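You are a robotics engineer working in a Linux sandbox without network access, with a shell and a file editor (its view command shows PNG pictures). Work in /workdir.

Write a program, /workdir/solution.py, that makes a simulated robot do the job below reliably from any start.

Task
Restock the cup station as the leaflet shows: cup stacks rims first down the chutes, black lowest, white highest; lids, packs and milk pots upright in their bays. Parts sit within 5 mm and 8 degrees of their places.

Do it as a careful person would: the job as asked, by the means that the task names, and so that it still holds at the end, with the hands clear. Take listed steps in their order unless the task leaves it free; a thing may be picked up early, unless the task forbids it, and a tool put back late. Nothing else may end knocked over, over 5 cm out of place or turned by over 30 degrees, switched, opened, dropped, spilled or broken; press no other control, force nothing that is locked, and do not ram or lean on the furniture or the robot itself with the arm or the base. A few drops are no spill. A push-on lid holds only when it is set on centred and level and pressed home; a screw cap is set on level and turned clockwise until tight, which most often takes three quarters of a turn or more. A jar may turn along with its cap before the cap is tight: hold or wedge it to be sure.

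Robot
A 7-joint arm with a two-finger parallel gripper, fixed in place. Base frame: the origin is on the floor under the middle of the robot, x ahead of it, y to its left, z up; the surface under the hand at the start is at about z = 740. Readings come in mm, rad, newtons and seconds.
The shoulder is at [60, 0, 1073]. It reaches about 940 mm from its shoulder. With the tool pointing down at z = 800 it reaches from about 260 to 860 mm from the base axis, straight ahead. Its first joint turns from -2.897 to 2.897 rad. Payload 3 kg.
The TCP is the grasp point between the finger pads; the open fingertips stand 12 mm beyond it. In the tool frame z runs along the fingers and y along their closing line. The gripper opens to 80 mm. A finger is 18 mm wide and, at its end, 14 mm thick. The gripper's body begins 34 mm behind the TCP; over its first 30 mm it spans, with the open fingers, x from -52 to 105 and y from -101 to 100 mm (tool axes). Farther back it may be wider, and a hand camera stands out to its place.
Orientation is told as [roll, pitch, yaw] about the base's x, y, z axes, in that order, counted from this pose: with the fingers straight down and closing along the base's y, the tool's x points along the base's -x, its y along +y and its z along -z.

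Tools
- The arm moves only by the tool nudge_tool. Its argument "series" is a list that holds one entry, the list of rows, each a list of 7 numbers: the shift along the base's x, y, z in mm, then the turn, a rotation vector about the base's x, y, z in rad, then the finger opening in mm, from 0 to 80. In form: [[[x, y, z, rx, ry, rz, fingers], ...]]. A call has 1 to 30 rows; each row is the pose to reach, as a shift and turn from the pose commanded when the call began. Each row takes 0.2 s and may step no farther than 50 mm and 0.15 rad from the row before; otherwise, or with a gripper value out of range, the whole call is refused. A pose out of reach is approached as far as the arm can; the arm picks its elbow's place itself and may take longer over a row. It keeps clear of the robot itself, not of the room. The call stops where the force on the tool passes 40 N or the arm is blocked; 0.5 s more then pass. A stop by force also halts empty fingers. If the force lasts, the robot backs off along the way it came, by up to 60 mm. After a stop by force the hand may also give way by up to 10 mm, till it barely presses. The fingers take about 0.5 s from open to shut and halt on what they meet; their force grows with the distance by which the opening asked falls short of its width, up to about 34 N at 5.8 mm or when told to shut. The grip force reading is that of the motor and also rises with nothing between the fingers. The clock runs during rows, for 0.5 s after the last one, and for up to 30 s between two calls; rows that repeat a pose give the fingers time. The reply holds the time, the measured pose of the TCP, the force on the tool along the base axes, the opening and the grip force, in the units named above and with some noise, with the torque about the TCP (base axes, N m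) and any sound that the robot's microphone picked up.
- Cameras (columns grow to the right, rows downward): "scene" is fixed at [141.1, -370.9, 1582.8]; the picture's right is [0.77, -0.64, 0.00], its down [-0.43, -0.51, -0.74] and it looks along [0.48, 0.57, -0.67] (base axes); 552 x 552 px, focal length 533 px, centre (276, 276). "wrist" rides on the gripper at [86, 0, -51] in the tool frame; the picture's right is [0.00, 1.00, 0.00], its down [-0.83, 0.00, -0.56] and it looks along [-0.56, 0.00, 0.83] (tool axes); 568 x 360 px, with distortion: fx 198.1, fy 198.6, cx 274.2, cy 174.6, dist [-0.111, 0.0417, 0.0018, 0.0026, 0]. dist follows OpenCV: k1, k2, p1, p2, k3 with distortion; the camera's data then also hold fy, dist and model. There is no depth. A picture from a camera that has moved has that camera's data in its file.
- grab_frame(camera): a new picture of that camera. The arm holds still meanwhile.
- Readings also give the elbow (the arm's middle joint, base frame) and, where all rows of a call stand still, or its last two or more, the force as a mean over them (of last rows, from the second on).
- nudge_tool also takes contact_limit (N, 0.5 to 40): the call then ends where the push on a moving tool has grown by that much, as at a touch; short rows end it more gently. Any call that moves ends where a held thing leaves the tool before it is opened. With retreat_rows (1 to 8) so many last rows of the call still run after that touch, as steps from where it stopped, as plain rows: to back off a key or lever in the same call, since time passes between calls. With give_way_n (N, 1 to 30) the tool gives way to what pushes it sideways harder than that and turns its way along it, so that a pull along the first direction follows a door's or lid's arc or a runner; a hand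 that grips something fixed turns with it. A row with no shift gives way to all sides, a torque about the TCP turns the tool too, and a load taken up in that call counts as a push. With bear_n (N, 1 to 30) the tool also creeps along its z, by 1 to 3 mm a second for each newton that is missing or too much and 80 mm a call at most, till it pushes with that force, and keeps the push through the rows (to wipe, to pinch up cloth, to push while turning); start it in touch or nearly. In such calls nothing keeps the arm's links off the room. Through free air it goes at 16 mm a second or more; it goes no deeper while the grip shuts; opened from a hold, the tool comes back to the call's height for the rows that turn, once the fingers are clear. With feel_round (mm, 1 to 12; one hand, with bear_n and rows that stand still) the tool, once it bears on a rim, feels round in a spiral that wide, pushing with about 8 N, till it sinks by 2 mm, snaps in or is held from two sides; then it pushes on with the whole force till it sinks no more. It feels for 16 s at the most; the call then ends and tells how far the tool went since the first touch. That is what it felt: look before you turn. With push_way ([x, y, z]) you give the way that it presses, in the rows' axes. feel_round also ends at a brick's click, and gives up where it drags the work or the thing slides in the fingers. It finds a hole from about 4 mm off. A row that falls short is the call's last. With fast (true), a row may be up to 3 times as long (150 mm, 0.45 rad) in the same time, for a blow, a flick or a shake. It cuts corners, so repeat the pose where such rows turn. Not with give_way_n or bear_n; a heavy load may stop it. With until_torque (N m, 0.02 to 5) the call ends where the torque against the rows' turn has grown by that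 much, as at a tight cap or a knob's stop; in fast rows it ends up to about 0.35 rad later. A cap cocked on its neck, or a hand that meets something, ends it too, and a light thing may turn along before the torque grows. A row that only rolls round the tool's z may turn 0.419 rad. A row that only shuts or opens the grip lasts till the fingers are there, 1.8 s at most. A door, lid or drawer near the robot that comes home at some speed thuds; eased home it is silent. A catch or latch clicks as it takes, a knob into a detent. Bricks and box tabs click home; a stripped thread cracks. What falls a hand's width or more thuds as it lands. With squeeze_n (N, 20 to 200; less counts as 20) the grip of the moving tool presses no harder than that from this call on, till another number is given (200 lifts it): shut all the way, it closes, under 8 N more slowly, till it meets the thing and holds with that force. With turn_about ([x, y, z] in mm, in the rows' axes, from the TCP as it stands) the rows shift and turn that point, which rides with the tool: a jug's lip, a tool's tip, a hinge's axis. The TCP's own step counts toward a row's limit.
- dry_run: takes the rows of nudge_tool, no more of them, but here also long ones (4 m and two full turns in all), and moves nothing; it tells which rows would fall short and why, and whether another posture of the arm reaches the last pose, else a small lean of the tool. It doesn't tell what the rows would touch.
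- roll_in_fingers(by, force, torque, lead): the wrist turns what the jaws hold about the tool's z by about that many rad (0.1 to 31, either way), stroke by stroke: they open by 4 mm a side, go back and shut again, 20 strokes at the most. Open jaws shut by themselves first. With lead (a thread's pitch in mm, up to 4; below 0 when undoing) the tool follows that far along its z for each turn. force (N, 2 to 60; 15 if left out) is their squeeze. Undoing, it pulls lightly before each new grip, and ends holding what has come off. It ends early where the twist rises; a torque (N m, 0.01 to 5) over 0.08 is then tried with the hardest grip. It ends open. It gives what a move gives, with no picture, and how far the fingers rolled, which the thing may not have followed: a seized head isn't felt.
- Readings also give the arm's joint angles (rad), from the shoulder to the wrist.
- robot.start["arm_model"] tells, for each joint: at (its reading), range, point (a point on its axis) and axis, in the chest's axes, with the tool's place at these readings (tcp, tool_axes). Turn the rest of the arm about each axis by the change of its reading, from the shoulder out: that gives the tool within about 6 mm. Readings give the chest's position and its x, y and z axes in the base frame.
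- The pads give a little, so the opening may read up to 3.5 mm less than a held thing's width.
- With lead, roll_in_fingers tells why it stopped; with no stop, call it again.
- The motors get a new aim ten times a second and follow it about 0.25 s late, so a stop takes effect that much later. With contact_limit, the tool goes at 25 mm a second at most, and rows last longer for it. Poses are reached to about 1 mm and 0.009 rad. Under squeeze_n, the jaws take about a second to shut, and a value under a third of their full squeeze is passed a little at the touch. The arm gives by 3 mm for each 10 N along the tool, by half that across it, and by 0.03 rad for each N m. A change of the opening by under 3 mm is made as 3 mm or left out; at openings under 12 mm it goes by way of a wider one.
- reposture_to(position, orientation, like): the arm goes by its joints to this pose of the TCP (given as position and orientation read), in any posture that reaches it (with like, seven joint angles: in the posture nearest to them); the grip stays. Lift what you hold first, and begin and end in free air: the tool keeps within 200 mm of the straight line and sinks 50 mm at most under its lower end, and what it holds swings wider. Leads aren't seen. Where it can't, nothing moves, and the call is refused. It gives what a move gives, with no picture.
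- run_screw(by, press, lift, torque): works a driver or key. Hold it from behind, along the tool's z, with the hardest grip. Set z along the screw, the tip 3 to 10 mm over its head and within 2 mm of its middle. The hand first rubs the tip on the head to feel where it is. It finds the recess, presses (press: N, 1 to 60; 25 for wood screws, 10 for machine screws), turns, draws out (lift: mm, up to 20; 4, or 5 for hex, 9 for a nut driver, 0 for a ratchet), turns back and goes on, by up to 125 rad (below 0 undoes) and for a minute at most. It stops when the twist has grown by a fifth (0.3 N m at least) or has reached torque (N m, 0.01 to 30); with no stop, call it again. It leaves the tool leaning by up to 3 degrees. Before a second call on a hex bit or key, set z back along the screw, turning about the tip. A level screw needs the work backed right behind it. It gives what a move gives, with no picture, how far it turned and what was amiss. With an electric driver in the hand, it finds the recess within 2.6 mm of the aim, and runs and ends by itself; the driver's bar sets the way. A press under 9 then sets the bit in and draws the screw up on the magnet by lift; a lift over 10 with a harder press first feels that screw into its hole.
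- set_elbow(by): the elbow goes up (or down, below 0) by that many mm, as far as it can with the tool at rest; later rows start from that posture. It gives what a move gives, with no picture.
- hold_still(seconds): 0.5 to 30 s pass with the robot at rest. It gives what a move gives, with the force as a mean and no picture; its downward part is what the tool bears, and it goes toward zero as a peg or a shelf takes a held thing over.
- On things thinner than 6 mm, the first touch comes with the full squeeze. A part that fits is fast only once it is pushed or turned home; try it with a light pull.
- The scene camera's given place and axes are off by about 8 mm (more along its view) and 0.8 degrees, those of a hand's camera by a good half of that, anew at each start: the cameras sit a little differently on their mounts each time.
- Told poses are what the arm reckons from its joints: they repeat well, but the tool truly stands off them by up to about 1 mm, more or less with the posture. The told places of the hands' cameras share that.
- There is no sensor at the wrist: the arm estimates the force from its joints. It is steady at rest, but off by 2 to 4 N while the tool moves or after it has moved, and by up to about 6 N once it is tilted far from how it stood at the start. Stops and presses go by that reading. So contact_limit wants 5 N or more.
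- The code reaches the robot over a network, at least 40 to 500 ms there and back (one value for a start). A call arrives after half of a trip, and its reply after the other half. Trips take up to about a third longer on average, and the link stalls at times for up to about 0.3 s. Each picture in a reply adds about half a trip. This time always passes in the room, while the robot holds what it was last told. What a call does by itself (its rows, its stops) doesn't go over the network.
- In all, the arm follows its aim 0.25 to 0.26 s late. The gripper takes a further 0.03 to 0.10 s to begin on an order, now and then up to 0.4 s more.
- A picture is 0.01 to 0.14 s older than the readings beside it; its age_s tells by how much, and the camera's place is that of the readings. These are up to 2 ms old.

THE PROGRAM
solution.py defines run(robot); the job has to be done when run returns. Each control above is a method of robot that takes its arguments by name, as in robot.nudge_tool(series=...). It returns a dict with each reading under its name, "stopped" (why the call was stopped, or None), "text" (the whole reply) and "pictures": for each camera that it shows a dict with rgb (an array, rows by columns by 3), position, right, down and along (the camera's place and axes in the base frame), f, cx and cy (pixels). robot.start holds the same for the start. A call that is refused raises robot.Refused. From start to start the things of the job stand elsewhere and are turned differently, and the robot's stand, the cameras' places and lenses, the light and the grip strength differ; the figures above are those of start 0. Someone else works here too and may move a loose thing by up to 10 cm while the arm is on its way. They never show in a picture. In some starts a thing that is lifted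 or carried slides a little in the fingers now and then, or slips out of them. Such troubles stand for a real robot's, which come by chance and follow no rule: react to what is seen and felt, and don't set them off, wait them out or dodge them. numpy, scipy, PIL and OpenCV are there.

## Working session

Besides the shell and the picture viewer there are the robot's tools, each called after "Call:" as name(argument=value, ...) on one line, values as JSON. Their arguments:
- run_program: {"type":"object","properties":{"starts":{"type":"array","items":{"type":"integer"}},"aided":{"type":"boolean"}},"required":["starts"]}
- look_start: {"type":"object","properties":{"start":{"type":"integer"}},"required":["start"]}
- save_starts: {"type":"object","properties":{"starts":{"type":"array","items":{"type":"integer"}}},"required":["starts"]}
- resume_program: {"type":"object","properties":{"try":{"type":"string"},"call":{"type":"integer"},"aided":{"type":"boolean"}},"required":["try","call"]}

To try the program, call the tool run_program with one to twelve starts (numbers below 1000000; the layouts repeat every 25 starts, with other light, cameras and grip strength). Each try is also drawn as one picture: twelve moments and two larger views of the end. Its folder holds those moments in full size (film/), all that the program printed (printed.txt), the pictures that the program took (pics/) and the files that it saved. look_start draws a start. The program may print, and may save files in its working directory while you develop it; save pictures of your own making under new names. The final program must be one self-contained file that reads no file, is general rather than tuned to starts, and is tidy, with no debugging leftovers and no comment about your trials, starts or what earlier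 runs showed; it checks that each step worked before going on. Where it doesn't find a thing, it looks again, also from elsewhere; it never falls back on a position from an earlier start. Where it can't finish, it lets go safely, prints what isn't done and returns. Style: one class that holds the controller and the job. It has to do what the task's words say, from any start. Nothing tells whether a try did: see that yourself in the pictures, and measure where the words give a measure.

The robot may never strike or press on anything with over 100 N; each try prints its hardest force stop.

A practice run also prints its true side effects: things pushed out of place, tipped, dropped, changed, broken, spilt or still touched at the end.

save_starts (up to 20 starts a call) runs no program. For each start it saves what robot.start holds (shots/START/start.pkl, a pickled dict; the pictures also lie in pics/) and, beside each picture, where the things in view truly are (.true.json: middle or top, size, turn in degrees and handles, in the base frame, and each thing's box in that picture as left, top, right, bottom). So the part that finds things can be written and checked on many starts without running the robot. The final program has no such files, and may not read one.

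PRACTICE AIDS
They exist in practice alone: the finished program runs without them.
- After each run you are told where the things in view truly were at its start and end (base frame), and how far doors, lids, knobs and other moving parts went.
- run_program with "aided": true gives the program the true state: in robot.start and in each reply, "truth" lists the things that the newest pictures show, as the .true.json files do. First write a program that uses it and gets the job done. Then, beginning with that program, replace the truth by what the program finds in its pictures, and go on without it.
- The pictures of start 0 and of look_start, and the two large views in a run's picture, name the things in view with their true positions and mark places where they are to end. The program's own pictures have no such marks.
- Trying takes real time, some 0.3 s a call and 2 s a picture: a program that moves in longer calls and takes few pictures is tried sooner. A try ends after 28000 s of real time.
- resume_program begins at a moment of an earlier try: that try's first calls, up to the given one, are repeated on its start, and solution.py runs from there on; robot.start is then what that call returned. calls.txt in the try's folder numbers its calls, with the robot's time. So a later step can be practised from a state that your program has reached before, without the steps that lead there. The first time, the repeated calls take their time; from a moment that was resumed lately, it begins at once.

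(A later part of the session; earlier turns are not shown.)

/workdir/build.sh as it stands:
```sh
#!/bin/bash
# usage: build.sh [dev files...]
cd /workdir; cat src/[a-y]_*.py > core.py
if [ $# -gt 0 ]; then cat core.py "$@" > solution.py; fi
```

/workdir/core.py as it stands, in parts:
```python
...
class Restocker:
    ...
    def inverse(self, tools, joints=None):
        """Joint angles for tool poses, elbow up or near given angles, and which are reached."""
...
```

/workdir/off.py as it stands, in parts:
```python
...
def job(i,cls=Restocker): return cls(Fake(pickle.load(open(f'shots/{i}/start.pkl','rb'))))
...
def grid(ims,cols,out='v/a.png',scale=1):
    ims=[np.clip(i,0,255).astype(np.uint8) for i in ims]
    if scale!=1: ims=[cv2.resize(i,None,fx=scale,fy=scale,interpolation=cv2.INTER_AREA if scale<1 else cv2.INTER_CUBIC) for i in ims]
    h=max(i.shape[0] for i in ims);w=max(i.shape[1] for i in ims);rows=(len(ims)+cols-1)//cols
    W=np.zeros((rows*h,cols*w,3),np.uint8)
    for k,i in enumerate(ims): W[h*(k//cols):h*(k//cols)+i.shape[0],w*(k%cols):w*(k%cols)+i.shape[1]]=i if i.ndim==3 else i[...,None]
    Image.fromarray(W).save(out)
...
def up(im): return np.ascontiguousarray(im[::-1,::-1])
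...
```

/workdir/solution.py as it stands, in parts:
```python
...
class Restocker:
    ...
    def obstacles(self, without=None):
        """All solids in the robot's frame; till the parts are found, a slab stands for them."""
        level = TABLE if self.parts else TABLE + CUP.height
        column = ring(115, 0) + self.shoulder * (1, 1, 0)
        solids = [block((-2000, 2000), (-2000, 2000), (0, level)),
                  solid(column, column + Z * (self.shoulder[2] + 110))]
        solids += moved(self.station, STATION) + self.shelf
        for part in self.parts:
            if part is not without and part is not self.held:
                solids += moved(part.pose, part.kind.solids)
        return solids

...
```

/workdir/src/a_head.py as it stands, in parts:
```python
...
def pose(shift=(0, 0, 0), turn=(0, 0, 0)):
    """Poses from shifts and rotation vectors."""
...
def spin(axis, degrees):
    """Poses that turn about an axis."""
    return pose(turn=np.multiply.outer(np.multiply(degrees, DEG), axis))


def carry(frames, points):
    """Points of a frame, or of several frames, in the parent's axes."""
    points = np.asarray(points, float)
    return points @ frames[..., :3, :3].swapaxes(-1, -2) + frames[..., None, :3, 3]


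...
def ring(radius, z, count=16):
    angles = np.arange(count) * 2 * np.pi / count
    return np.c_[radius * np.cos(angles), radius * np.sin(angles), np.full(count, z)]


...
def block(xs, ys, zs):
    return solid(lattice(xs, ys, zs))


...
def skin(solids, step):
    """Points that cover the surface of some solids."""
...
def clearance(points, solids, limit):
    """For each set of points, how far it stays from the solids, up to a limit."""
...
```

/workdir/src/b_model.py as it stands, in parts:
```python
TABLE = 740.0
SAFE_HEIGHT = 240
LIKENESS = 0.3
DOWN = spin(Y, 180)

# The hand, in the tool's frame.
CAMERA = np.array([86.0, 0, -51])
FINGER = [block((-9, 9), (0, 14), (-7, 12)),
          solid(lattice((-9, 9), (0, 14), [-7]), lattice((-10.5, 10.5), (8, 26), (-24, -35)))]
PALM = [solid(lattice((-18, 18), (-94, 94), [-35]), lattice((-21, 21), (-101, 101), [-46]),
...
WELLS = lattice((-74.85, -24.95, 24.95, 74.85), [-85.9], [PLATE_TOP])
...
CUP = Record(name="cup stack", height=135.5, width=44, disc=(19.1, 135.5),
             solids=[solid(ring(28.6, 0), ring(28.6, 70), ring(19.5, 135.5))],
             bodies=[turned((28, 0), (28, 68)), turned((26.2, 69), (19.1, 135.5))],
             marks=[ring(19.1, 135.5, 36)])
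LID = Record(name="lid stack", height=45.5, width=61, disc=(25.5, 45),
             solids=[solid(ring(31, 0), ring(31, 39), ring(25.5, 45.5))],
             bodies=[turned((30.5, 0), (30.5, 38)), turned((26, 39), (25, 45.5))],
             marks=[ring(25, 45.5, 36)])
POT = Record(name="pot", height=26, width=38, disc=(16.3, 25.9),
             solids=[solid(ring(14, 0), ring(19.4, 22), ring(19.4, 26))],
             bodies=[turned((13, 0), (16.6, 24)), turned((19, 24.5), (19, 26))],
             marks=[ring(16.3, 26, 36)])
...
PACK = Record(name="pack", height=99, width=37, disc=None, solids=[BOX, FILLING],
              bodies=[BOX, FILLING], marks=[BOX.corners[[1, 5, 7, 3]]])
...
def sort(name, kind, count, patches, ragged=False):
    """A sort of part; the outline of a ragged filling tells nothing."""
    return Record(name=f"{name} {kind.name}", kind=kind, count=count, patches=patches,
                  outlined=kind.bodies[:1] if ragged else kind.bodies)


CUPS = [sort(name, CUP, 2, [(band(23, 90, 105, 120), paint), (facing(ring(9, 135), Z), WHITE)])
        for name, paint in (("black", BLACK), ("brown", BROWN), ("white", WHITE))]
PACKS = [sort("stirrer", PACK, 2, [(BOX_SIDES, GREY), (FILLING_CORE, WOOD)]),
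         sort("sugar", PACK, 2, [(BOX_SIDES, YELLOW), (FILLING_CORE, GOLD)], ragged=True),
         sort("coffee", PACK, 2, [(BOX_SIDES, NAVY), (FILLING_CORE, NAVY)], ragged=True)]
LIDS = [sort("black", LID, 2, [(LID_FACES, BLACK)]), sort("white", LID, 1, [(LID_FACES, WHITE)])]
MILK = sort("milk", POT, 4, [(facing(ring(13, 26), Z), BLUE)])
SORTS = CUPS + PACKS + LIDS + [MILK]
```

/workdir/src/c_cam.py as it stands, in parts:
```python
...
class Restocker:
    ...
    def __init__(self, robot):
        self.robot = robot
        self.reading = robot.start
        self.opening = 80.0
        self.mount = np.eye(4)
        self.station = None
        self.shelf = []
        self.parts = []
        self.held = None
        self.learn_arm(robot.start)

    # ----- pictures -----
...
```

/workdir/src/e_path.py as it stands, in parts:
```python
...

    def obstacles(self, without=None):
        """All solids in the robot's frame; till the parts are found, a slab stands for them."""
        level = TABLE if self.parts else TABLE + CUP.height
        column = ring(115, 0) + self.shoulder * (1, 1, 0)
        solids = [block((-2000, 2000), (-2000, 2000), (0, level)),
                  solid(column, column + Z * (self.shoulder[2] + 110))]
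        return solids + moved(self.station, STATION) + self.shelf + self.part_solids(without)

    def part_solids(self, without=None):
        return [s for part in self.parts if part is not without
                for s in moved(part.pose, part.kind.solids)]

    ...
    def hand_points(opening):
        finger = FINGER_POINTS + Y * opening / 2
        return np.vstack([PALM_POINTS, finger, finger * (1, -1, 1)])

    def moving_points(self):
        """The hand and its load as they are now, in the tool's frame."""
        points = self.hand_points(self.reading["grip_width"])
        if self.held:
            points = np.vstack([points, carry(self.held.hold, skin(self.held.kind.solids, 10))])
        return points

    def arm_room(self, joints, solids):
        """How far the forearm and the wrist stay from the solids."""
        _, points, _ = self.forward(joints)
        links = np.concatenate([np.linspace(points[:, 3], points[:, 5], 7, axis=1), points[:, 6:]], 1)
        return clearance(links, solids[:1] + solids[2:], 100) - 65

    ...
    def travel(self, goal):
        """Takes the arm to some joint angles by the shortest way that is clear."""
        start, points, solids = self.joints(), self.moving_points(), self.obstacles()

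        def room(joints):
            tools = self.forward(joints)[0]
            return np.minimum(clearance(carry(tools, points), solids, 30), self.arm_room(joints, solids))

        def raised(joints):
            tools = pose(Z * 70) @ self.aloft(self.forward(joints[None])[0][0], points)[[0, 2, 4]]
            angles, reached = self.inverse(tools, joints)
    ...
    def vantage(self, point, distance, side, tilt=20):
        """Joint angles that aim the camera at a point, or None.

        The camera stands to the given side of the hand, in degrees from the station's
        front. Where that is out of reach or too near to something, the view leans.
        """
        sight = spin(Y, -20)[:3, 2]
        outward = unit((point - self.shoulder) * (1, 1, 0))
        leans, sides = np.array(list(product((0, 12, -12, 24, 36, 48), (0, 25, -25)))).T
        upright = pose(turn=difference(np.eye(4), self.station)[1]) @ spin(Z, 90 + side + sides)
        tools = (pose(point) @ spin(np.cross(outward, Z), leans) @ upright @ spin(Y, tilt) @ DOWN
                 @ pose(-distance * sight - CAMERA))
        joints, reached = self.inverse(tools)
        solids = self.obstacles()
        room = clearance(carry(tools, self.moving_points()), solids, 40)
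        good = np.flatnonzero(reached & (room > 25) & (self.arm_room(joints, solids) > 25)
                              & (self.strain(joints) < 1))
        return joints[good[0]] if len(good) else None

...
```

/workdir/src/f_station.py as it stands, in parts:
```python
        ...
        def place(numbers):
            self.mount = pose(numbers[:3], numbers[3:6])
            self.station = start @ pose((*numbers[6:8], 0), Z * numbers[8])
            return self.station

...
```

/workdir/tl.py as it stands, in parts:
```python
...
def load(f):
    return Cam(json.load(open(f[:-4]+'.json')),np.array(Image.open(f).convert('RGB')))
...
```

```bash
cd /workdir && cat dev1.py off.py o3.py o4.py o12.py o2.py
```

```text
import pickle, time
class Dev(Restocker):
    log=[]
    def look(self):
        r=self.robot.grab_frame(camera="wrist"); v=self.view(r['pictures']['wrist'])
        self.log.append(dict(tag=self.tag,picture=r['pictures']['wrist'],reading={k:x for k,x in self.reading.items() if k not in('pictures','truth')},truth=r.get('truth')))
        return v
def run(robot):
    j=Dev(robot); p=robot.start['pictures']; t=time.time()
    j.station=j.guess_station([j.view(p['wrist']),j.view(p['scene'],False)])[0][1]
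    j.shelf=moved(j.station,[solid([(x,y,z) for x in(-330,330) for y,z in((120,0),(120,130),(300,390),(500,390),(500,0))])])
    n=[]
    try:
        j.tag='cal'
        for d,side,tilt in ((310,0,0),(330,0,-20),(290,-70,20),(340,-125,5),(230,0,20),(290,70,20),(340,125,5)):
            n.append(len(j.look_at((0,-86,20),d,side,tilt)))
        j.tag='survey'
        for x,y in ((-400,150),(-400,-60),(-300,-230),(0,-230),(0,100),(300,-230),(400,-60),(400,150)):
            pt=carry(j.station,[(x,y,50)])[0]; b=(pt-j.shoulder)@j.station[:3,:3]
            n.append(len(j.look_at((x,y,50),350,np.degrees(np.arctan2(b[1],b[0]))-90,10)))
    except Exception as e: print('ERR',repr(e))
    print(n,round(time.time()-t),j.reading['clock'])
    pickle.dump(dict(start=robot.start,log=j.log),open('log.pkl','wb'))
import pickle, json, glob, time, sys
from core import *
from PIL import Image
class Fake:
    def __init__(s,start): s.start=start
def job(i,cls=Restocker): return cls(Fake(pickle.load(open(f'shots/{i}/start.pkl','rb'))))
def truth(i): return json.load(open(f'shots/{i}/pics/000_scene.true.json'))['things']
def stpose(things):
    st=[x for x in things if 'station' in x['name']][0]
    return pose((*st['centre'][:2],740))@spin(Z,st['yaw'])
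def err(A,B):
    D=inv(A)@B; return np.r_[D[:3,3],Rotation.from_matrix(D[:3,:3]).as_rotvec()/DEG]
def grid(ims,cols,out='v/a.png',scale=1):
    ims=[np.clip(i,0,255).astype(np.uint8) for i in ims]
    if scale!=1: ims=[cv2.resize(i,None,fx=scale,fy=scale,interpolation=cv2.INTER_AREA if scale<1 else cv2.INTER_CUBIC) for i in ims]
    h=max(i.shape[0] for i in ims);w=max(i.shape[1] for i in ims);rows=(len(ims)+cols-1)//cols
    W=np.zeros((rows*h,cols*w,3),np.uint8)
    for k,i in enumerate(ims): W[h*(k//cols):h*(k//cols)+i.shape[0],w*(k%cols):w*(k%cols)+i.shape[1]]=i if i.ndim==3 else i[...,None]
    Image.fromarray(W).save(out)
np.set_printoptions(precision=2,suppress=True,linewidth=200)
def dataset(path,cls=Restocker):
    d=pickle.load(open(path+'/log.pkl','rb')); j=cls(Fake(d['start'])); vs=[]
    for e in d['log']:
        j.reading=e['reading']; v=j.view(e['picture']); v.tag=e['tag']; v.truth=e.get('truth'); v.entry=e; vs.append(v)
    return j,vs,d
def up(im): return np.ascontiguousarray(im[::-1,::-1])
def true_parts(things):
    out=[]
    for t in things:
        n=t['name']
        if 'station' in n or 'leaf' in n: continue
        kind=CUP if 'cup' in n else LID if 'lid' in n else POT if 'pot' in n else PACK
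        out.append(Record(kind=kind,sort=n.split()[0],pose=pose((*t['centre'][:2],740))@spin(Z,t['yaw'])))
    return out
from off import *
import solution as S
class Sim(Fake):
    def reposture_to(s,position,orientation,like):
        s.n+=1; return dict(s.start,position=position,orientation=orientation,stopped=None,**{'joint angles':like})
    def grab_frame(s,camera): return s.start
for i in range(0,25,3):
    r=Sim(pickle.load(open(f'shots/{i}/start.pkl','rb'))); r.n=0; S.run(r); print(r.n)
print(S.Dev(r).arm.points)
from off import *
out={}; ims=[]
for i in range(1,13):
    j,vs,d=dataset(f'runs/009_start{i}'); p=d['start']['pictures']; j.reading=d['start']; t=time.time()
    j.station=j.guess_station([j.view(p['wrist']),j.view(p['scene'],False)])[0][1]
    s0,j.station=j.seek_station(vs[0],40,7.5)
    cal=[vs[k] for k in (0,1,2,3,4,5,6,9,10,11,12)]
    q=j.calibrate(cal); x=err(np.eye(4),j.mount)
    print(i,round(s0,2),'q',round(q,2),x[:3],x[3:6]*17.45,err(stpose(truth(i)),j.station)[[0,1,5]],round(time.time()-t,1))
    out[i]=(j.mount,j.station)
    xs,ys=np.arange(-750,750,2.5),np.arange(560,-400,-2.5); L=[]
    for v in vs:
        z=np.where((ys[:,None]>140)&(np.abs(xs)<330),110,0)
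        im,ok=j.flatten(v,v.rgb,j.floor_grid(j.station,xs,ys,z)); L.append(np.where(ok[...,None],im,np.nan))
    im=np.nan_to_num(np.nanmedian(L,0))
    for x in range(-700,701,100):
        for y in range(-300,501,100): cv2.circle(im,(int((x+750)/2.5),int((560-y)/2.5)),1,(255,0,0),-1)
    ims.append(im)
pickle.dump(out,open('cal.pkl','wb')); grid(ims,3)
from off import *
cal=pickle.load(open('cal.pkl','rb')); ims=[]; allp={}
class D(Restocker):
    def examine(s,*a):
        p=super().examine(*a); s.cands.append(p); return p
for i in map(int,sys.argv[1:]):
    j,vs,d=dataset(f'runs/009_start{i}',D); j.mount,j.station=cal[i]; t=time.time(); j.cands=[]
    sc=j.find_shelf([vs[k] for k in (1,7,11,13,14)]); t1=time.time(); sh=carry(inv(j.station),j.shelf[0].corners[[1,5]])
    j.find_parts(vs); T=true_parts(truth(i)); E=[]
    for q in T:
        c=[p for p in j.parts if p.kind is q.kind and norm(p.pose[:2,3]-q.pose[:2,3])<8 and p.sort.name.split()[0]==q.sort]
        if not c: print('  MISS',q.sort,q.kind.name,carry(inv(j.station),[q.pose[:3,3]]),[(p.sort.name,round(p.score,2),norm(p.pose[:2,3]-q.pose[:2,3]).round()) for p in j.cands if norm(p.pose[:2,3]-q.pose[:2,3])<25]); continue
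        e=err(q.pose,c[0].pose); E.append((norm(e[:2]),abs((e[5]+90)%180-90) if q.kind is PACK else 0))
    rej=[p for p in j.cands if not any(p is q for q in j.parts)]
    print(i,'shelf',round(sc,2),sh[:,:2].ravel().round(),len(j.parts),'min',{k.name[:3]:(round(float(min([p.score for p in j.parts if p.kind is k],default=0)),2),round(float(max([p.score for p in rej if p.kind is k],default=0)),2)) for k in (CUP,PACK,LID,POT)},'err',np.max(E,0),np.mean(E,0)[0].round(2),round(t1-t,1),round(time.time()-t1,1))
    pickle.dump(([(SORTS.index(p.sort) if 0 else p.sort.name,p.pose) for p in j.parts],j.shelf),open(f'v/parts{i}.pkl','wb'))
from off import *
def chute(side,k):
    y,z=CHUTE_LIPS[k]; return pose((side*174.3,y,z))@spin(X,45)@pose((0,29.1,-99.7))
cups=[s for side in(-1,1) for k in range(3) for s in moved(chute(side,k),CUP.solids)]
packs=[s for k in range(6) for s in moved(pose(((k-2.5)*34.7,36.7,46)),PACK.solids)]
lid=lambda k:moved(pose((k*69,-23.5,8)),LID.solids)
def hand(w): return np.vstack([PALM_POINTS,carry(pose(Y*w/2),FINGER_POINTS),carry(spin(Z,180)@pose(Y*w/2),FINGER_POINTS)])
H=hand(66); base=STATION+cups+packs+[block((-900,900),(-900,900),(-50,0))]
psi=np.arange(0,360,5)
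def best(k,env,drop,be,h,off):
    out=[]
    for al in (-45,-35,-25,-15,0,15,25,30,35,40,45,50):
        G=pose(Z*h)@pose(X*off*np.sign(al))@spin(Y,al)@DOWN
        for az in ((0,) if be==0 else (0,30,60,90,120)):
            T=pose((k*69,-23.5,8+drop+8+30.5*np.sin(be*DEG)))@pose(turn=be*DEG*np.array([np.cos(az*DEG),-np.sin(az*DEG),0]))@pose(-8*Z)
            c=clearance(carry(T@spin(Z,psi)@G,H),env,15); out.append((round(float(c.max()),1),al,int(psi[c.argmax()]),az))
    return sorted([o for o in out if o[1]>0])[::-1][0],sorted([o for o in out if o[1]<0])[::-1][0]
for name,k,env in (('side first',1,base),('side last',1,base+lid(0)),('mid first',0,base),('mid last',0,base+lid(1)+lid(-1))):
  for drop in (6,12,18,22):
    print(name,drop,[best(k,env,drop,be,41,6) for be in ((0,5,10) if k else (0,))])
```

View /workdir/start0/pics/000_scene.png

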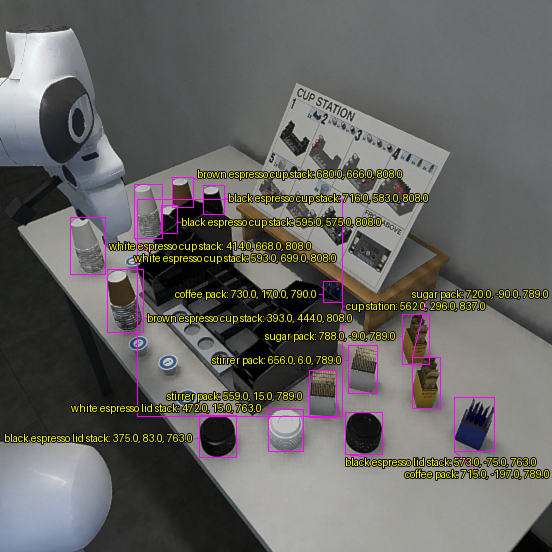

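```bash
cd /workdir && python3 -c "
import json
d=json.load(open('shots/0/pics/000_scene.true.json'))
print(d.keys())
for t in d['things']: print({k:v for k,v in t.items() if k!='box'})
"; ls runs; ls runs/008_start0 runs/008_start0/pics | head -40; cat ex4.py | head -120
```

```text
dict_keys(['time_s', 'things'])
{'name': 'cup station', 'centre': [562.0, 296.0, 837.0], 'size': [420.0, 222.0, 194.0], 'yaw': -90.0, 'tilt': 0, 'foot_top_z': [740.0, 934.0]}
{'name': 'black espresso cup stack', 'centre': [595.0, 575.0, 808.0], 'size': [56.0, 56.0, 136.0], 'yaw': -99.0, 'tilt': 0, 'foot_top_z': [740.0, 875.0]}
{'name': 'brown espresso cup stack', 'centre': [680.0, 666.0, 808.0], 'size': [56.0, 56.0, 136.0], 'yaw': -77.0, 'tilt': 0, 'foot_top_z': [740.0, 875.0]}
{'name': 'white espresso cup stack', 'centre': [414.0, 668.0, 808.0], 'size': [56.0, 56.0, 136.0], 'yaw': 77.0, 'tilt': 0, 'foot_top_z': [740.0, 875.0]}
{'name': 'black espresso cup stack', 'centre': [716.0, 583.0, 808.0], 'size': [56.0, 56.0, 136.0], 'yaw': 82.0, 'tilt': 0, 'foot_top_z': [740.0, 875.0]}
{'name': 'brown espresso cup stack', 'centre': [393.0, 444.0, 808.0], 'size': [56.0, 56.0, 136.0], 'yaw': -60.0, 'tilt': 0, 'foot_top_z': [740.0, 875.0]}
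{'name': 'white espresso cup stack', 'centre': [593.0, 699.0, 808.0], 'size': [56.0, 56.0, 136.0], 'yaw': -90.0, 'tilt': 0, 'foot_top_z': [740.0, 875.0]}
{'name': 'black espresso lid stack', 'centre': [573.0, -75.0, 763.0], 'size': [61.0, 61.0, 46.0], 'yaw': -31.0, 'tilt': 0, 'foot_top_z': [740.0, 785.0]}
{'name': 'white espresso lid stack', 'centre': [472.0, 15.0, 763.0], 'size': [61.0, 61.0, 46.0], 'yaw': -101.0, 'tilt': 0, 'foot_top_z': [740.0, 785.0]}
{'name': 'black espresso lid stack', 'centre': [375.0, 83.0, 763.0], 'size': [61.0, 61.0, 46.0], 'yaw': -112.0, 'tilt': 0, 'foot_top_z': [740.0, 785.0]}
{'name': 'stirrer pack', 'centre': [656.0, 6.0, 789.0], 'size': [29.0, 44.0, 99.0], 'yaw': -145.0, 'tilt': 0, 'foot_top_z': [740.0, 839.0]}
{'name': 'stirrer pack', 'centre': [559.0, 15.0, 789.0], 'size': [29.0, 44.0, 99.0], 'yaw': -136.0, 'tilt': 0, 'foot_top_z': [740.0, 839.0]}
{'name': 'sugar pack', 'centre': [788.0, -9.0, 789.0], 'size': [29.0, 44.0, 99.0], 'yaw': -32.0, 'tilt': 0, 'foot_top_z': [740.0, 839.0]}
{'name': 'sugar pack', 'centre': [720.0, -90.0, 789.0], 'size': [29.0, 44.0, 99.0], 'yaw': -39.0, 'tilt': 0, 'foot_top_z': [740.0, 839.0]}
{'name': 'coffee pack', 'centre': [715.0, -197.0, 789.0], 'size': [29.0, 44.0, 99.0], 'yaw': -161.0, 'tilt': 0, 'foot_top_z': [740.0, 839.0]}
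{'name': 'coffee pack', 'centre': [730.0, 170.0, 790.0], 'size': [29.0, 44.0, 99.0], 'yaw': 42.0, 'tilt': 0, 'foot_top_z': [740.0, 839.0]}
002_start3
004_start0
005_start0
006_start0
007_start0
008_start0
009_start1
009_start10
009_start11
009_start12
009_start2
009_start3
009_start4
009_start5
009_start6
009_start7
009_start8
009_start9
runs/008_start0:
calls.txt
film
film.png
pics
printed.txt
solution.py

runs/008_start0/pics:
000_scene.json
000_scene.png
000_wrist.json
000_wrist.png
023_wrist.json
023_wrist.png
028_wrist.json
028_wrist.png
031_wrist.json
031_wrist.png
035_wrist.json
035_wrist.png
066_wrist.json
066_wrist.png
070_wrist.json
070_wrist.png
076_wrist.json
076_wrist.png
107_wrist.json
107_wrist.png
111_wrist.json
111_wrist.png
117_wrist.json
117_wrist.png
146_wrist.json
146_wrist.png
149_wrist.json
149_wrist.png
155_wrist.json
155_wrist.png
189_wrist.json
def run(robot):
    b=Ex(robot)
    def widths(name,xy,yaw,zs,op):
        R=Rz(np.radians(yaw))@R0; b.up(); b.rep([*xy,1050],R); b.fingers(op)
        for z in zs:
            b.go([*xy,740+z],R); w=b.fingers(0,squeeze_n=20); print(name,yaw,z,w,b.r['position'],b.r['wrist_force'])
            if z!=zs[-1]: b.fingers(op)
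        return R
    # cup
    R=widths('cup',(393,444),0,(143,135,125,108,116),64)
    b.up(1100); b.snap(); print(b.robot.hold_still(seconds=1)['text'])
    a=b.S@np.array([0,-1,1])/2**.5; n=b.S@np.array([0,1,1])/2**.5
    R=b.S@Rz(np.pi/2)@Ry(-np.pi/4)@R0; L=b.st([174.3,-6,177])+31.5*n
    b.rep(L+a*130+[0,0,30],R); b.go(L+a*130,R); r=b.snap(); print('cup held',b.tr('brown',r),b.loc(b.p)); b.go(L+a*40,R); b.push(-a*35); b.snap(); b.fingers(58); b.go(L+a*130,R); r=b.snap(); print('cup',b.tr('brown',r))
    # lid
    R=widths('lid',(573,-75),90,(55,53,51,49,47,44,42),78)
    b.up(); b.snap(); R=b.S@Rz(np.pi/2)@R0; b.rep(b.st([0,-24,300]),R); b.go(b.st([0,-24,85]),R); b.snap(); b.go(b.st([0,-24,62]),R); b.push([0,0,-18]); b.fingers(70); b.go(b.st([0,-24,200]),R); r=b.snap(); print('lid',b.tr('lid',r))
    # packs
    widths('stir narrow',(656,6),-55,(105,95,82),55); b.fingers(55)
    R=widths('stir',(656,6),35,(105,95,82),60)
    b.up(); b.snap(); R=b.S@Rz(np.pi)@R0; b.rep(b.st([-17.5,37.5,310]),R); b.go(b.st([-17.5,37.5,175]),R); b.snap(); b.go(b.st([-17.5,37.5,145]),R); b.push([0,0,-30]); b.fingers(55); b.go(b.st([-17.5,37.5,250]),R); r=b.snap(); print('stir',b.tr('stir',r))
    widths('sugar narrow',(720,-90),51,(105,95,82),55); b.fingers(55)
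    R=widths('sugar',(720,-90),-39,(105,95,82),60)
    b.up(); b.snap(); R=b.S@Rz(np.pi)@R0; b.rep(b.st([-52.5,37.5,310]),R); b.go(b.st([-52.5,37.5,175]),R); b.snap(); b.go(b.st([-52.5,37.5,145]),R); b.push([0,0,-30]); b.fingers(55); b.go(b.st([-52.5,37.5,250]),R); r=b.snap(); print('sugar',b.tr('sugar',r))
    widths('coffee',(715,-197),19,(105,95,82),60); b.fingers(55)
    R=widths('pot',(562-171.35,296-21.09),0,(36,34,30,20,26),52)
    b.up(900); b.snap(); R=b.S@Rz(np.pi/2)@R0; b.go(b.st([25,-86,160]),R); b.go(b.st([25,-86,60]),R); b.snap(); b.go(b.st([25,-86,45]),R); b.push([0,0,-16]); b.fingers(48); b.go(b.st([25,-86,200]),R); r=b.snap(); print('pot',b.tr('pot',r))
    b.up(1150); b.snap('scene')
```

```bash
cd /workdir && cat runs/008_start0/printed.txt | cut -c1-260 | head -70; cat g0.py; python3 -c "
from off import *
ims=[np.array(Image.open(f'runs/008_start0/pics/{n}_wrist.png').convert('RGB')) for n in ('028','031','070','076','111','149','192','155')]
grid([up(i) for i in ims],2)"
```

```text
cup 0 143 (37.4, 17.9) [392.6, 443.7, 883.5] [0.0, 0.4, 0.1]
cup 0 135 (39.2, 18.6) [392.9, 443.9, 875.5] [0.2, 0.4, 1.8]
cup 0 125 (41.2, 19.5) [393.1, 443.8, 865.7] [-0.9, 0.0, 2.2]
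cup 0 108 (44.8, 19.2) [393.0, 444.0, 848.5] [0.3, 0.3, 1.1]
cup 0 116 (43.2, 18.7) [392.9, 444.0, 856.9] [0.7, -0.7, -1.0]
clock: 25.1
position: [392.5, 443.4, 1100.2]
orientation: [0.0, -0.002, 0.002]
wrist_force: [-1.8, -0.8, 1.6]
mean force: [-1.84, -0.83, 1.63]
torque: [0.15, -0.08, 0.03]
grip_width: 43.2
grip_force: 19.2
joint angles: [0.89, -0.002, 0.037, 1.995, -0.002, 1.148, 0.927]
elbow: [108.9, 65.9, 1388.9]
chest position: [-0.0, 0.0, 1073.0]
chest axes: [[1.0, 0.0, 0.0], [0.0, 1.0, 0.0], [0.0, 0.0, 1.0]]
cup held [([-368.2, 119.7, 68.0], -77.0, 0), ([175.1, -40.8, 257.0], -69.0, 45)] [174.3 -75.7 291.2]
  push -> [174.1   4.  211.5] stopped in row 8: the force on the tool changed by as much as was asked; the commanded pose now lies on the row's line, as far along as the tool got [-1.3, -1.5, 3.5] 43.2
cup [([-368.2, 119.7, 68.0], -77.0, 0), ([174.4, 37.2, 175.0], -68.0, 45)]
lid 90 55 (47.2, 19.5) [572.5, -75.2, 795.0] [-1.2, -0.6, 1.5]
lid 90 53 (48.0, 19.8) [572.3, -75.3, 792.7] [-0.7, -1.5, 2.6]
lid 90 51 (48.8, 18.5) [572.4, -75.1, 791.1] [-0.4, -1.7, 2.6]
lid 90 49 (59.0, 19.9) [572.4, -75.1, 788.6] [-0.3, -1.5, 1.6]
lid 90 47 (59.0, 19.4) [572.4, -75.0, 787.2] [0.5, -1.5, 1.9]
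lid 90 44 (59.0, 19.8) [572.4, -75.1, 784.2] [-0.1, -0.5, 2.0]
lid 90 42 (59.2, 20.1) [572.5, -75.1, 782.2] [0.0, 0.3, 1.7]
  push -> [  0.6 -23.4  50.3] stopped in row 9: the force on the tool changed by as much as was asked; the commanded pose now lies on the row's line, as far along as the tool got [-1.1, 1.9, 1.5] 59.2
lid [([1.1, -22.0, 31.0], -123.0, 0), ([281.8, -91.3, 23.0], -101.0, 0), ([213.4, -188.0, 23.0], -112.0, 0)]
STOP clock: 88.4
position: [655.8, 5.7, 883.4]
orientation: [0.0, 0.01, -0.956]
wrist_force: [-0.8, -0.7, 1.2]
torque: [0.11, 0.04, 0.16]
grip_width: 54.8
grip_force: 0.1
joint angles: [0.005, 0.4, 0.002, 2.044, 0.012, 0.705, 0.956]
elbow: [258.9, 1.1, 1331.9]
joints allow a turn about the tool's z of: [1.745, -5.236]
chest position: [-0.1, 0.0, 1073.0]
chest axes: [[1.0, 0.0, 0.0001], [0.0, 1.0, 0.0], [-0.0001, 0.0, 1.0]]
stops so far: 1, the hardest at 40 N
stopped in row 5: the force on the tool passed its limit at 40 N (the readings are from after the stop); the commanded pose is now the measured one wanted [656.   6. 845.]
stir narrow -55 105 (0.0, 26.4) [656.2, 6.1, 883.9] [-0.5, 0.9, 1.0]
STOP clock: 93.5
position: [659.1, 8.9, 878.6]
orientation: [0.033, 0.073, -0.937]
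wrist_force: [0.6, 0.7, 0.9]
torque: [-0.08, 0.07, 0.17]
grip_width: 55.0
grip_force: 0.0
joint angles: [-0.044, 0.421, 0.045, 2.023, 0.093, 0.717, 0.866]
elbow: [264.0, -4.9, 1328.0]
joints allow a turn about the tool's z of: [1.745, -5.236]
chest position: [0.3, 0.3, 1073.0]
chest axes: [[1.0, 0.0001, -0.0003], [-0.0001, 1.0, -0.0003], [0.0003, 0.0003, 1.0]]
stops so far: 2, the hardest at 57 N
stopped in row 2: the force on the tool passed its limit at 57 N (the readings are from after the stop); the commanded pose is now the measured one wanted [656.   6. 835.]
stir narrow -55 95 (0.4, 0.0) [659.0, 7.7, 879.1] [0.1, -1.9, 1.4]
STOP clock: 98.3
position: [660.0, 4.9, 874.5]
orientation: [0.033, 0.045, -0.946]
wrist_force: [-2.4, -0.2, 0.6]
torque: [0.0, -0.26, 0.03]
grip_width: 54.8
grip_force: 0.1
joint angles: [-0.03, 0.424, 0.03, 2.033, 0.07, 0.686, 0.89]
elbow: [265.1, -4.0, 1327.0]
joints allow a turn about the tool's z of: [1.745, -5.236]
chest position: [0.1, 0.1, 1073.0]
from tl import *
c,S=stframe(truth(0)); v=np.load('cal6.npy'); c=c+S@np.array([v[6],0,0]); S=S@Rz(v[8])
cams={}
for f in sorted(glob.glob('runs/006_start0/pics/*wrist.png')): cams[int(f.split('/')[-1][:3])]=load(f).corr(v[:6])
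for f in sorted(glob.glob('runs/005_start0/pics/*wrist.png')): cams[100+int(f.split('/')[-1][:3])]=load(f).corr(v[:6])
def T(*o):
    cs=[cams[k] for k,_,_ in o]; uv=[np.array([567-((x%852+.5)/1.5-.5),359-((y%540+.5)/1.5-.5)]) for _,x,y in o]
    P=tri(cs,uv); return ((P-c)@S).round(1),[round(float(np.linalg.norm(a.proj(P)-b)),1) for a,b in zip(cs,uv)]
```

View /workdir/v/a.png

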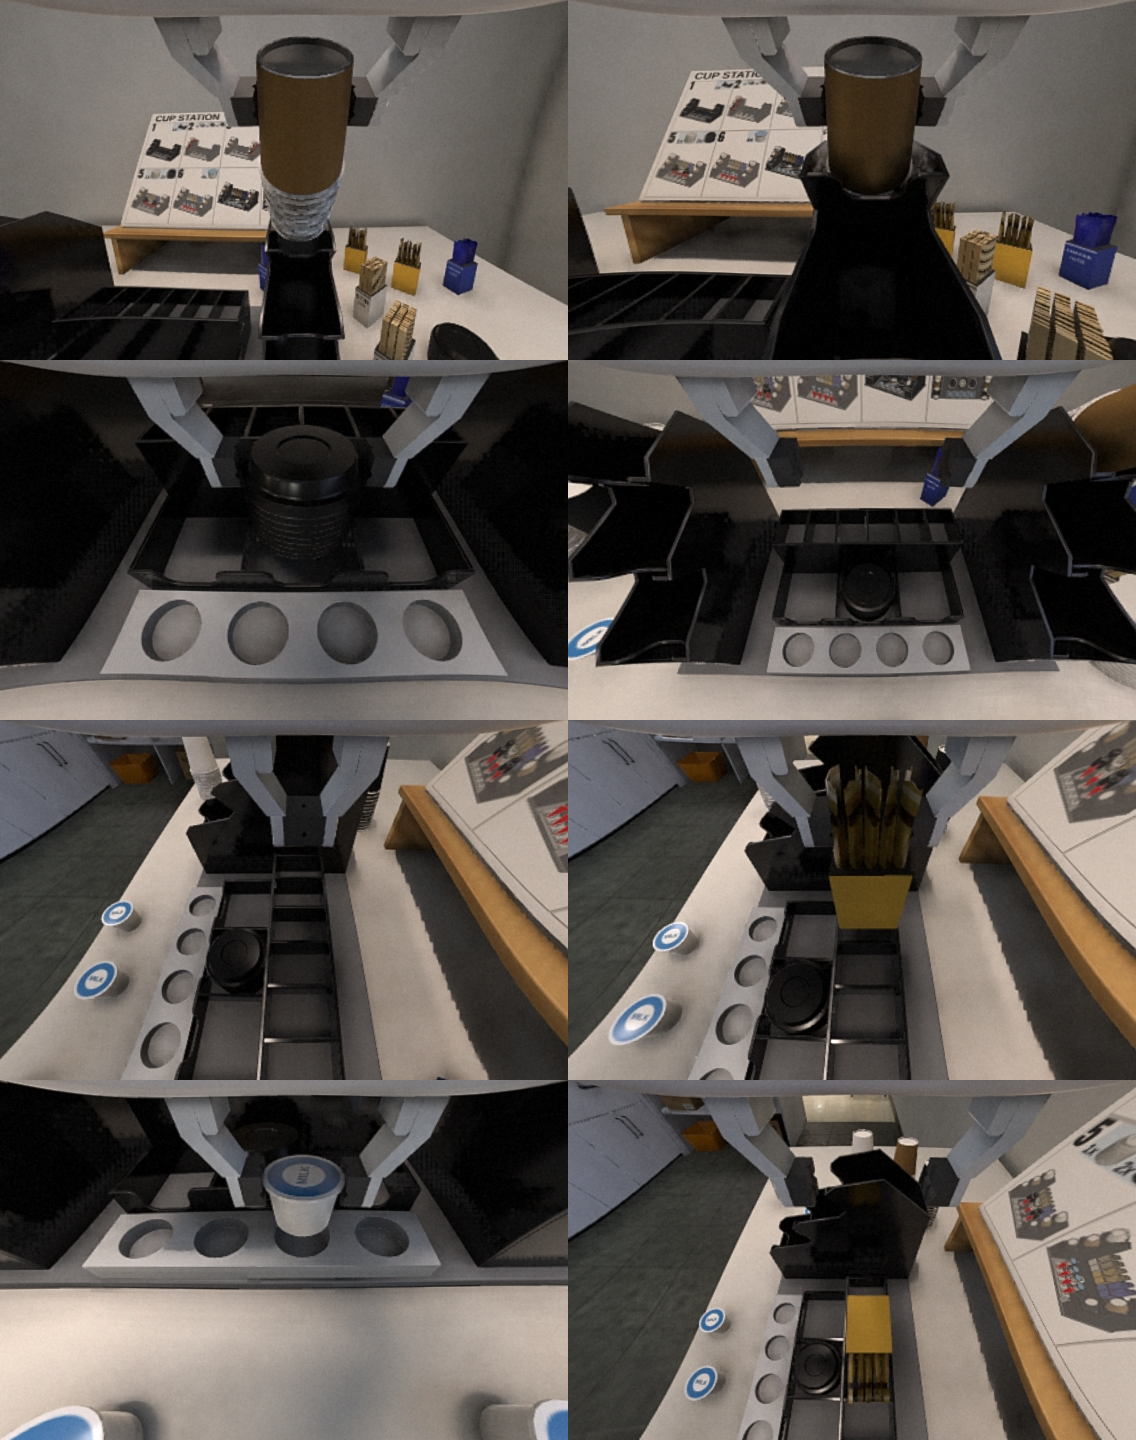

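```bash
cd /workdir && python3 - <<'E'
import re
s=open('src/b_model.py').read()
s=s.replace('''SORTS = CUPS + PACKS + LIDS + [MILK]
''','''SORTS = CUPS + PACKS + LIDS + [MILK]

# How each kind is handled: the level at which it is held, the leans of the hand, its turns
# about its own axis, how deep its place is, and the poses over its seat at which it is let go.
ROUND = np.arange(0, 360, 7.5)
HANDLING = {
    CUP.name: Record(level=110, leans=(0, 15, -15, 30, -30, 45, -45), turns=ROUND, depth=100,
                     releases=[(0, pose((0, 3.2, 2)))]),
    PACK.name: Record(level=74, leans=(0, 10, -10, 20, -20, 32, -32), turns=(0, 180), depth=31,
                      releases=[(0, pose(2 * Z))]),
    LID.name: Record(level=35, leans=(0, -25, -35, 25, 40, 50), turns=ROUND, depth=29,
                     releases=[(0.25 * drop + 0.2 * slant,
                                pose(Z * (drop + 8 + 0.53 * slant)) @ spin(X, slant) @ pose(-8 * Z))
                               for drop in (4, 8, 12, 16) for slant in (0, 5, 10)]),
    POT.name: Record(level=23, leans=(0, 20, -20), turns=ROUND, depth=9,
                     releases=[(0.5 * drop, pose(Z * drop)) for drop in (3, 6, 9, 12)])}

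# What belongs where, in the leaflet's order.
SEATS = ([(cups, pose((x, y, z)) @ spin(X, 45) @ pose((0, 29.1, -99.7))) for x in (-173.8, 173.8)
          for cups, (y, z) in zip(CUPS, ((-102, 81), (-54, 129), (-6, 177)))]
         + [(PACKS[k // 2], pose(((k - 2.5) * 34.7, 36.7, 46))) for k in range(6)]
         + [(LIDS[x == 0], pose((x, -23.5, 8))) for x in (0, -69, 69)]
         + [(MILK, pose((x, y, 11))) for x, y, _ in WELLS])
''')
s=s.replace("SAFE_HEIGHT = 240\n","SAFE_HEIGHT = 240\nAMPLE_ROOM, LEAST_ROOM = 12, 2\nPICK_GAP, RELEASE_GAP = 16, 8\n")
s=s.replace("CAMERA = np.array([86.0, 0, -51])\n","CAMERA = np.array([86.0, 0, -51])\nPADS = pose(8 * Z)\n")
open('src/b_model.py','w').write(s)
s=open('src/c_cam.py').read()
s=s.replace("        self.held = None\n","        self.held = None\n        self.slots = [Record(sort=sort, seat=seat, part=None) for sort, seat in SEATS]\n")
open('src/c_cam.py','w').write(s)
s=open('src/e_path.py').read()
s=s.replace('''        """All solids in the robot's frame; till the parts are found, a slab stands for them."""
        level = TABLE if self.parts else TABLE + CUP.height
        column = ring(115, 0) + self.shoulder * (1, 1, 0)
        solids = [block((-2000, 2000), (-2000, 2000), (0, level)),''','''        """All solids in the robot's frame, the table first; a layer on it may stand for loose parts."""
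        column = ring(115, 0) + self.shoulder * (1, 1, 0)
        solids = [block((-2000, 2000), (-2000, 2000), (0, TABLE + layer)),''')
s=s.replace("def obstacles(self, without=None):","def obstacles(self, without=None, layer=0):")
s=s.replace("if part is not without\n","if part is not without and part is not self.held\n")
s=s.replace("self.moving_points(), self.obstacles()","self.moving_points(), self.obstacles(layer=CUP.height)")
s=s.replace("        solids = self.obstacles()\n        room = clearance(carry(tools, self.moving","        solids = self.obstacles(layer=CUP.height)\n        room = clearance(carry(tools, self.moving")
open('src/e_path.py','w').write(s)
E
cat > src/h_plan.py <<'E'

    # ----- planning -----

    @staticmethod
    def grasp(kind, lean):
        """The tool's pose in a part's frame; with a lean over 0 the camera is on top."""
        return pose(Z * HANDLING[kind.name].level) @ spin(Y, lean) @ DOWN @ inv(PADS)

    def approach(self, part, frames, costs, hold, gap, back, top, width=None):
        """The best way to bring the hand to one of some poses of a part, or None.

        The hand comes down from a height where it and the part are over top, and covers
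        the last stretch against the vector back. Room counts for a way, cost against it.
        """
        solids = self.obstacles(part)
        hand = self.hand_points((width or part.kind.width) + gap)
        load = carry(hold, skin(part.kind.solids, 12))
        tools = frames @ inv(hold)
        room = clearance(carry(tools, hand), solids, AMPLE_ROOM)
        ranks = np.flatnonzero(room > LEAST_ROOM)
        ranks = ranks[np.argsort((costs - room)[ranks])][:150]
        if not len(ranks):
            return None
        joints, reached = self.inverse(tools[ranks])
        ranks, joints = ranks[reached][:40], joints[reached][:40]
        if not len(ranks):
            return None
        tools, room, strain = tools[ranks], room[ranks], self.strain(joints)
        lowest = carry(tools, np.vstack([hand, load]))[..., 2].min(1) + back[2]
        rises = np.outer(np.maximum(TABLE + top - lowest, 0), Z)
        ways = [back * share for share in np.linspace(0, 1, 6)]
        ways += [back + rises * share for share in (0.07, 0.15, 0.3, 0.5, 0.75, 1)]
        for step, way in enumerate(ways):
            stops = pose(way) @ tools
            points = hand if step < 5 else np.vstack([hand, load])
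            room = np.minimum(room, clearance(carry(stops, points), solids, AMPLE_ROOM) + step / 4)
            if step in (0, 5, 9, 11):
                joints, reached = self.inverse(stops, joints)
                strain = np.maximum(strain, self.strain(joints))
                room = np.where(reached, np.minimum(room, self.arm_room(joints, solids)), -1)
        merit = np.where((room > LEAST_ROOM) & (strain < 1), room - costs[ranks] - 5 * strain, -np.inf)
        best = merit.argmax()
        if merit[best] == -np.inf:
            return None
        return Record(frame=frames[ranks[best]], hold=hold, back=back, high=stops[best],
                      joints=joints[best], room=room[best], merit=merit[best], width=width or part.kind.width)

    def plan_pick(self, part, lean, crosswise=False):
        """How to take a part from the table with some lean of the hand."""
        turns = np.array(HANDLING[part.kind.name].turns)
        hold = inv(spin(Z, 90 * crosswise) @ self.grasp(part.kind, lean))
        return self.approach(part, part.pose @ spin(Z, turns), np.zeros(len(turns)), hold, PICK_GAP,
                             50 * Z, CUP.height + 30, 23 if crosswise else None)

    def plan_release(self, part, slot, hold):
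        """How to put a part that is held in some way into its place."""
        handling = HANDLING[part.kind.name]
        seat, turns = self.station @ slot.seat, spin(Z, handling.turns)
        frames = np.concatenate([seat @ release @ turns for _, release in handling.releases])
        costs = np.repeat([cost for cost, _ in handling.releases], len(turns)).astype(float)
        if part.kind is CUP:
            costs += 2 * (1 + (frames @ inv(hold))[:, :3, 0] @ seat[:3, 1])
        return self.approach(part, frames, costs, hold, RELEASE_GAP,
                             seat[:3, 2] * (handling.depth + 12), SAFE_HEIGHT - 20)

    def plan_transfer(self, slot):
        """The loose part that best goes to a place, with the way to take it; or None."""
        best = None
        parts = [part for part in self.parts if part.sort is slot.sort and not part.slot]
        for lean, part in product(HANDLING[slot.sort.kind.name].leans, parts):
            pick = self.plan_pick(part, lean)
            release = pick and self.plan_release(part, slot, pick.hold)
            if release:
                merit = pick.merit + 2 * release.merit - abs(lean) / 15
                if not best or merit > best.merit:
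                    best = Record(part=part, pick=pick, release=release, merit=merit, lean=lean)
        return best
E
./build.sh
cat > p1.py <<'E'
from off import *
cal=pickle.load(open('cal.pkl','rb'))
for i in map(int,sys.argv[1:]):
    j=job(i); j.mount,j.station=cal[i]; ps,j.shelf=pickle.load(open(f'v/parts{i}.pkl','rb'))
    for n,p in ps:
        so=[s for s in SORTS if s.name==n][0]; j.parts.append(Record(kind=so.kind,sort=so,pose=p,slot=None,score=1))
    t=time.time(); out=[]
    for sl in j.slots:
        b=j.plan_transfer(sl)
        if not b:
            c=[p for p in j.parts if p.sort is sl.sort and not p.slot]
            if not c: out.append('none'); continue
            p=c[0]; out.append('FAIL'+str(carry(inv(j.station),[p.pose[:3,3]])[0,:2].round())+str([(l,cw) for l in HANDLING[p.kind.name].leans for cw in (0,1) if j.plan_pick(p,l,cw)][:3]))
        else:
            p=b.part; d=inv(j.station@sl.seat)@b.release.frame
            out.append(f'{b.lean}:{b.pick.room:.0f}/{b.release.room:.0f}'+(f'd{d[2,3]:.0f}' if p.kind in (LID,POT) else ''))
        p.slot=sl; sl.part=p; p.pose=j.station@sl.seat
    print(i,round(time.time()-t),' '.join(out),flush=True)
E
export OMP_NUM_THREADS=1; (python3 p1.py 1 2 3 4 5 6 > v/p1a.txt 2>&1 &  python3 p1.py 7 8 9 10 11 12 > v/p1b.txt 2>&1; wait); cat v/p1a.txt v/p1b.txt
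```

```text
1 47 30:12/12 15:12/12 15:12/12 FAIL[-264.  -15.][(15, 0), (15, 1), (-15, 0)] 30:6/12 45:12/12 -20:12/12 0:12/7 10:12/7 FAIL[277. -71.][(0, 1), (-10, 1), (20, 1)] 20:12/7 FAIL[488.   8.][(0, 0), (0, 1), (10, 0)] -35:10/5d8 FAIL[ 411. -163.][(-25, 0), (-25, 1), (-35, 0)] 50:12/3d13 -20:12/8d12 0:12/6d12 0:12/6d12 FAIL[ 232. -223.][]
2 82 30:12/12 15:12/12 15:12/12 FAIL[-316.  -13.][(0, 0), (0, 1), (15, 0)] 45:12/12 45:12/12 -20:12/12 32:12/7 0:12/7 20:12/7 10:12/7 FAIL[255. 209.][(0, 0), (10, 0), (10, 1)] 40:12/4d8 FAIL[ 190. -180.][(50, 0), (50, 1)] 50:12/3d13 -20:12/8d12 0:12/6d12 20:12/2d12 FAIL[  32. -255.][]
3 41 15:12/11 15:12/12 15:12/12 FAIL[-284.  191.][] 45:12/12 45:12/12 -10:12/11 0:12/7 0:12/7 0:12/7 20:12/7 FAIL[258. 107.][] 40:12/5d8 FAIL[ 186. -185.][(50, 0), (50, 1)] 50:12/3d13 -20:12/8d12 0:12/6d12 0:12/6d12 20:12/4d9
4 41 15:8/12 15:12/12 15:12/12 45:12/12 45:12/12 30:12/12 -20:12/12 0:12/7 0:12/7 FAIL[187. 147.][] 20:12/7 FAIL[247. 132.][] 40:12/5d8 FAIL[ 225. -174.][(0, 0), (0, 1), (-25, 0)] 50:12/3d13 -20:12/8d12 0:12/6d12 -20:12/7d12 20:12/4d9
5 80 15:12/9 15:12/12 15:12/12 45:12/12 45:12/12 30:12/12 FAIL[255.  61.][(-20, 1), (-32, 1)] FAIL[273. 149.][(20, 1), (-20, 1), (32, 1)] 10:7/7 none 20:12/10 32:12/4 -35:12/5d8 FAIL[ 315. -178.][(-25, 0), (-25, 1), (-35, 0)] 50:12/3d13 -20:12/8d12 0:12/5d12 20:12/6d12 20:12/4d9
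6 75 45:12/12 30:12/12 15:12/12 30:11/12 30:12/12 0:12/12 -20:12/12 0:12/7 FAIL[323. 268.][] FAIL[257. 264.][] FAIL[220. 150.][] FAIL[ -9. 154.][] 40:12/3d7 50:12/3d13 50:12/3d13 -20:12/8d12 0:12/6d12 -20:12/7d12 0:7/2d9
7 42 15:12/12 15:12/12 15:12/12 FAIL[-256.   53.][(-15, 0), (-15, 1), (30, 0)] FAIL[-426.   99.][] 45:12/12 -20:12/12 FAIL[175. 143.][] 0:12/7 -10:12/7 20:12/7 FAIL[273. 177.][(10, 1), (-10, 1), (20, 1)] -35:12/5d8 FAIL[ 267. -185.][(-25, 0), (-25, 1), (-35, 0)] 50:12/3d13 -20:12/8d12 -20:12/5d12 20:12/6d12 20:12/4d9
8 71 45:12/12 45:12/12 30:12/12 0:12/12 0:12/12 0:12/12 FAIL[268.  71.][(-10, 1), (-20, 1)] FAIL[220. 156.][] 0:12/7 FAIL[273. 256.][] 0:12/7 -10:12/7 -25:12/5d8 50:12/3d13 FAIL[277. -95.][(0, 0), (0, 1), (-25, 0)] -20:12/8d12 0:12/6d12 -20:12/7d12 20:12/4d9
9 46 30:12/12 30:12/12 15:12/12 FAIL[-308.  210.][(0, 0), (0, 1), (15, 0)] FAIL[-370.   91.][(0, 0), (0, 1), (15, 0)] 45:12/12 -20:12/12 32:12/7 0:12/7 FAIL[143. 151.][] 10:12/7 FAIL[509. 148.][(0, 0), (0, 1), (10, 0)] -25:12/5d8 FAIL[ 282. -156.][(-25, 0), (-25, 1), (-35, 0)] 50:12/3d13 0:12/4d12 20:12/2d12 20:12/2d12 FAIL[ 140. -183.][]
10 39 15:12/11 15:11/12 15:12/12 45:3/12 FAIL[-367.  207.][] 30:12/12 -20:6/12 FAIL[163. 152.][] 0:12/7 0:12/7 20:11/7 FAIL[260. -73.][(0, 1), (-10, 1), (-20, 1)] -25:12/5d8 FAIL[ 237. -183.][(-25, 0), (-25, 1), (-35, 0)] 50:12/3d13 -20:12/8d12 0:12/6d12 -20:12/7d12 20:12/4d9
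11 73 45:10/12 30:12/12 15:12/12 45:12/12 15:12/12 0:12/12 -10:12/12 FAIL[331. 224.][] 0:12/7 0:8/7 0:12/7 -10:12/7 -25:12/5d12 50:12/3d13 FAIL[ 346. -202.][(0, 0), (0, 1), (-25, 0)] -20:12/8d12 0:12/6d12 -20:12/7d12 20:12/4d9
12 80 45:12/12 30:12/12 15:12/12 15:12/12 30:12/12 0:12/12 -20:12/12 0:12/7 0:12/7 FAIL[389. 258.][] 0:12/7 -10:12/7 -35:7/4d11 50:12/3d13 50:12/3d13 -20:12/8d12 20:12/4d9 0:12/6d12 20:12/2d12
```

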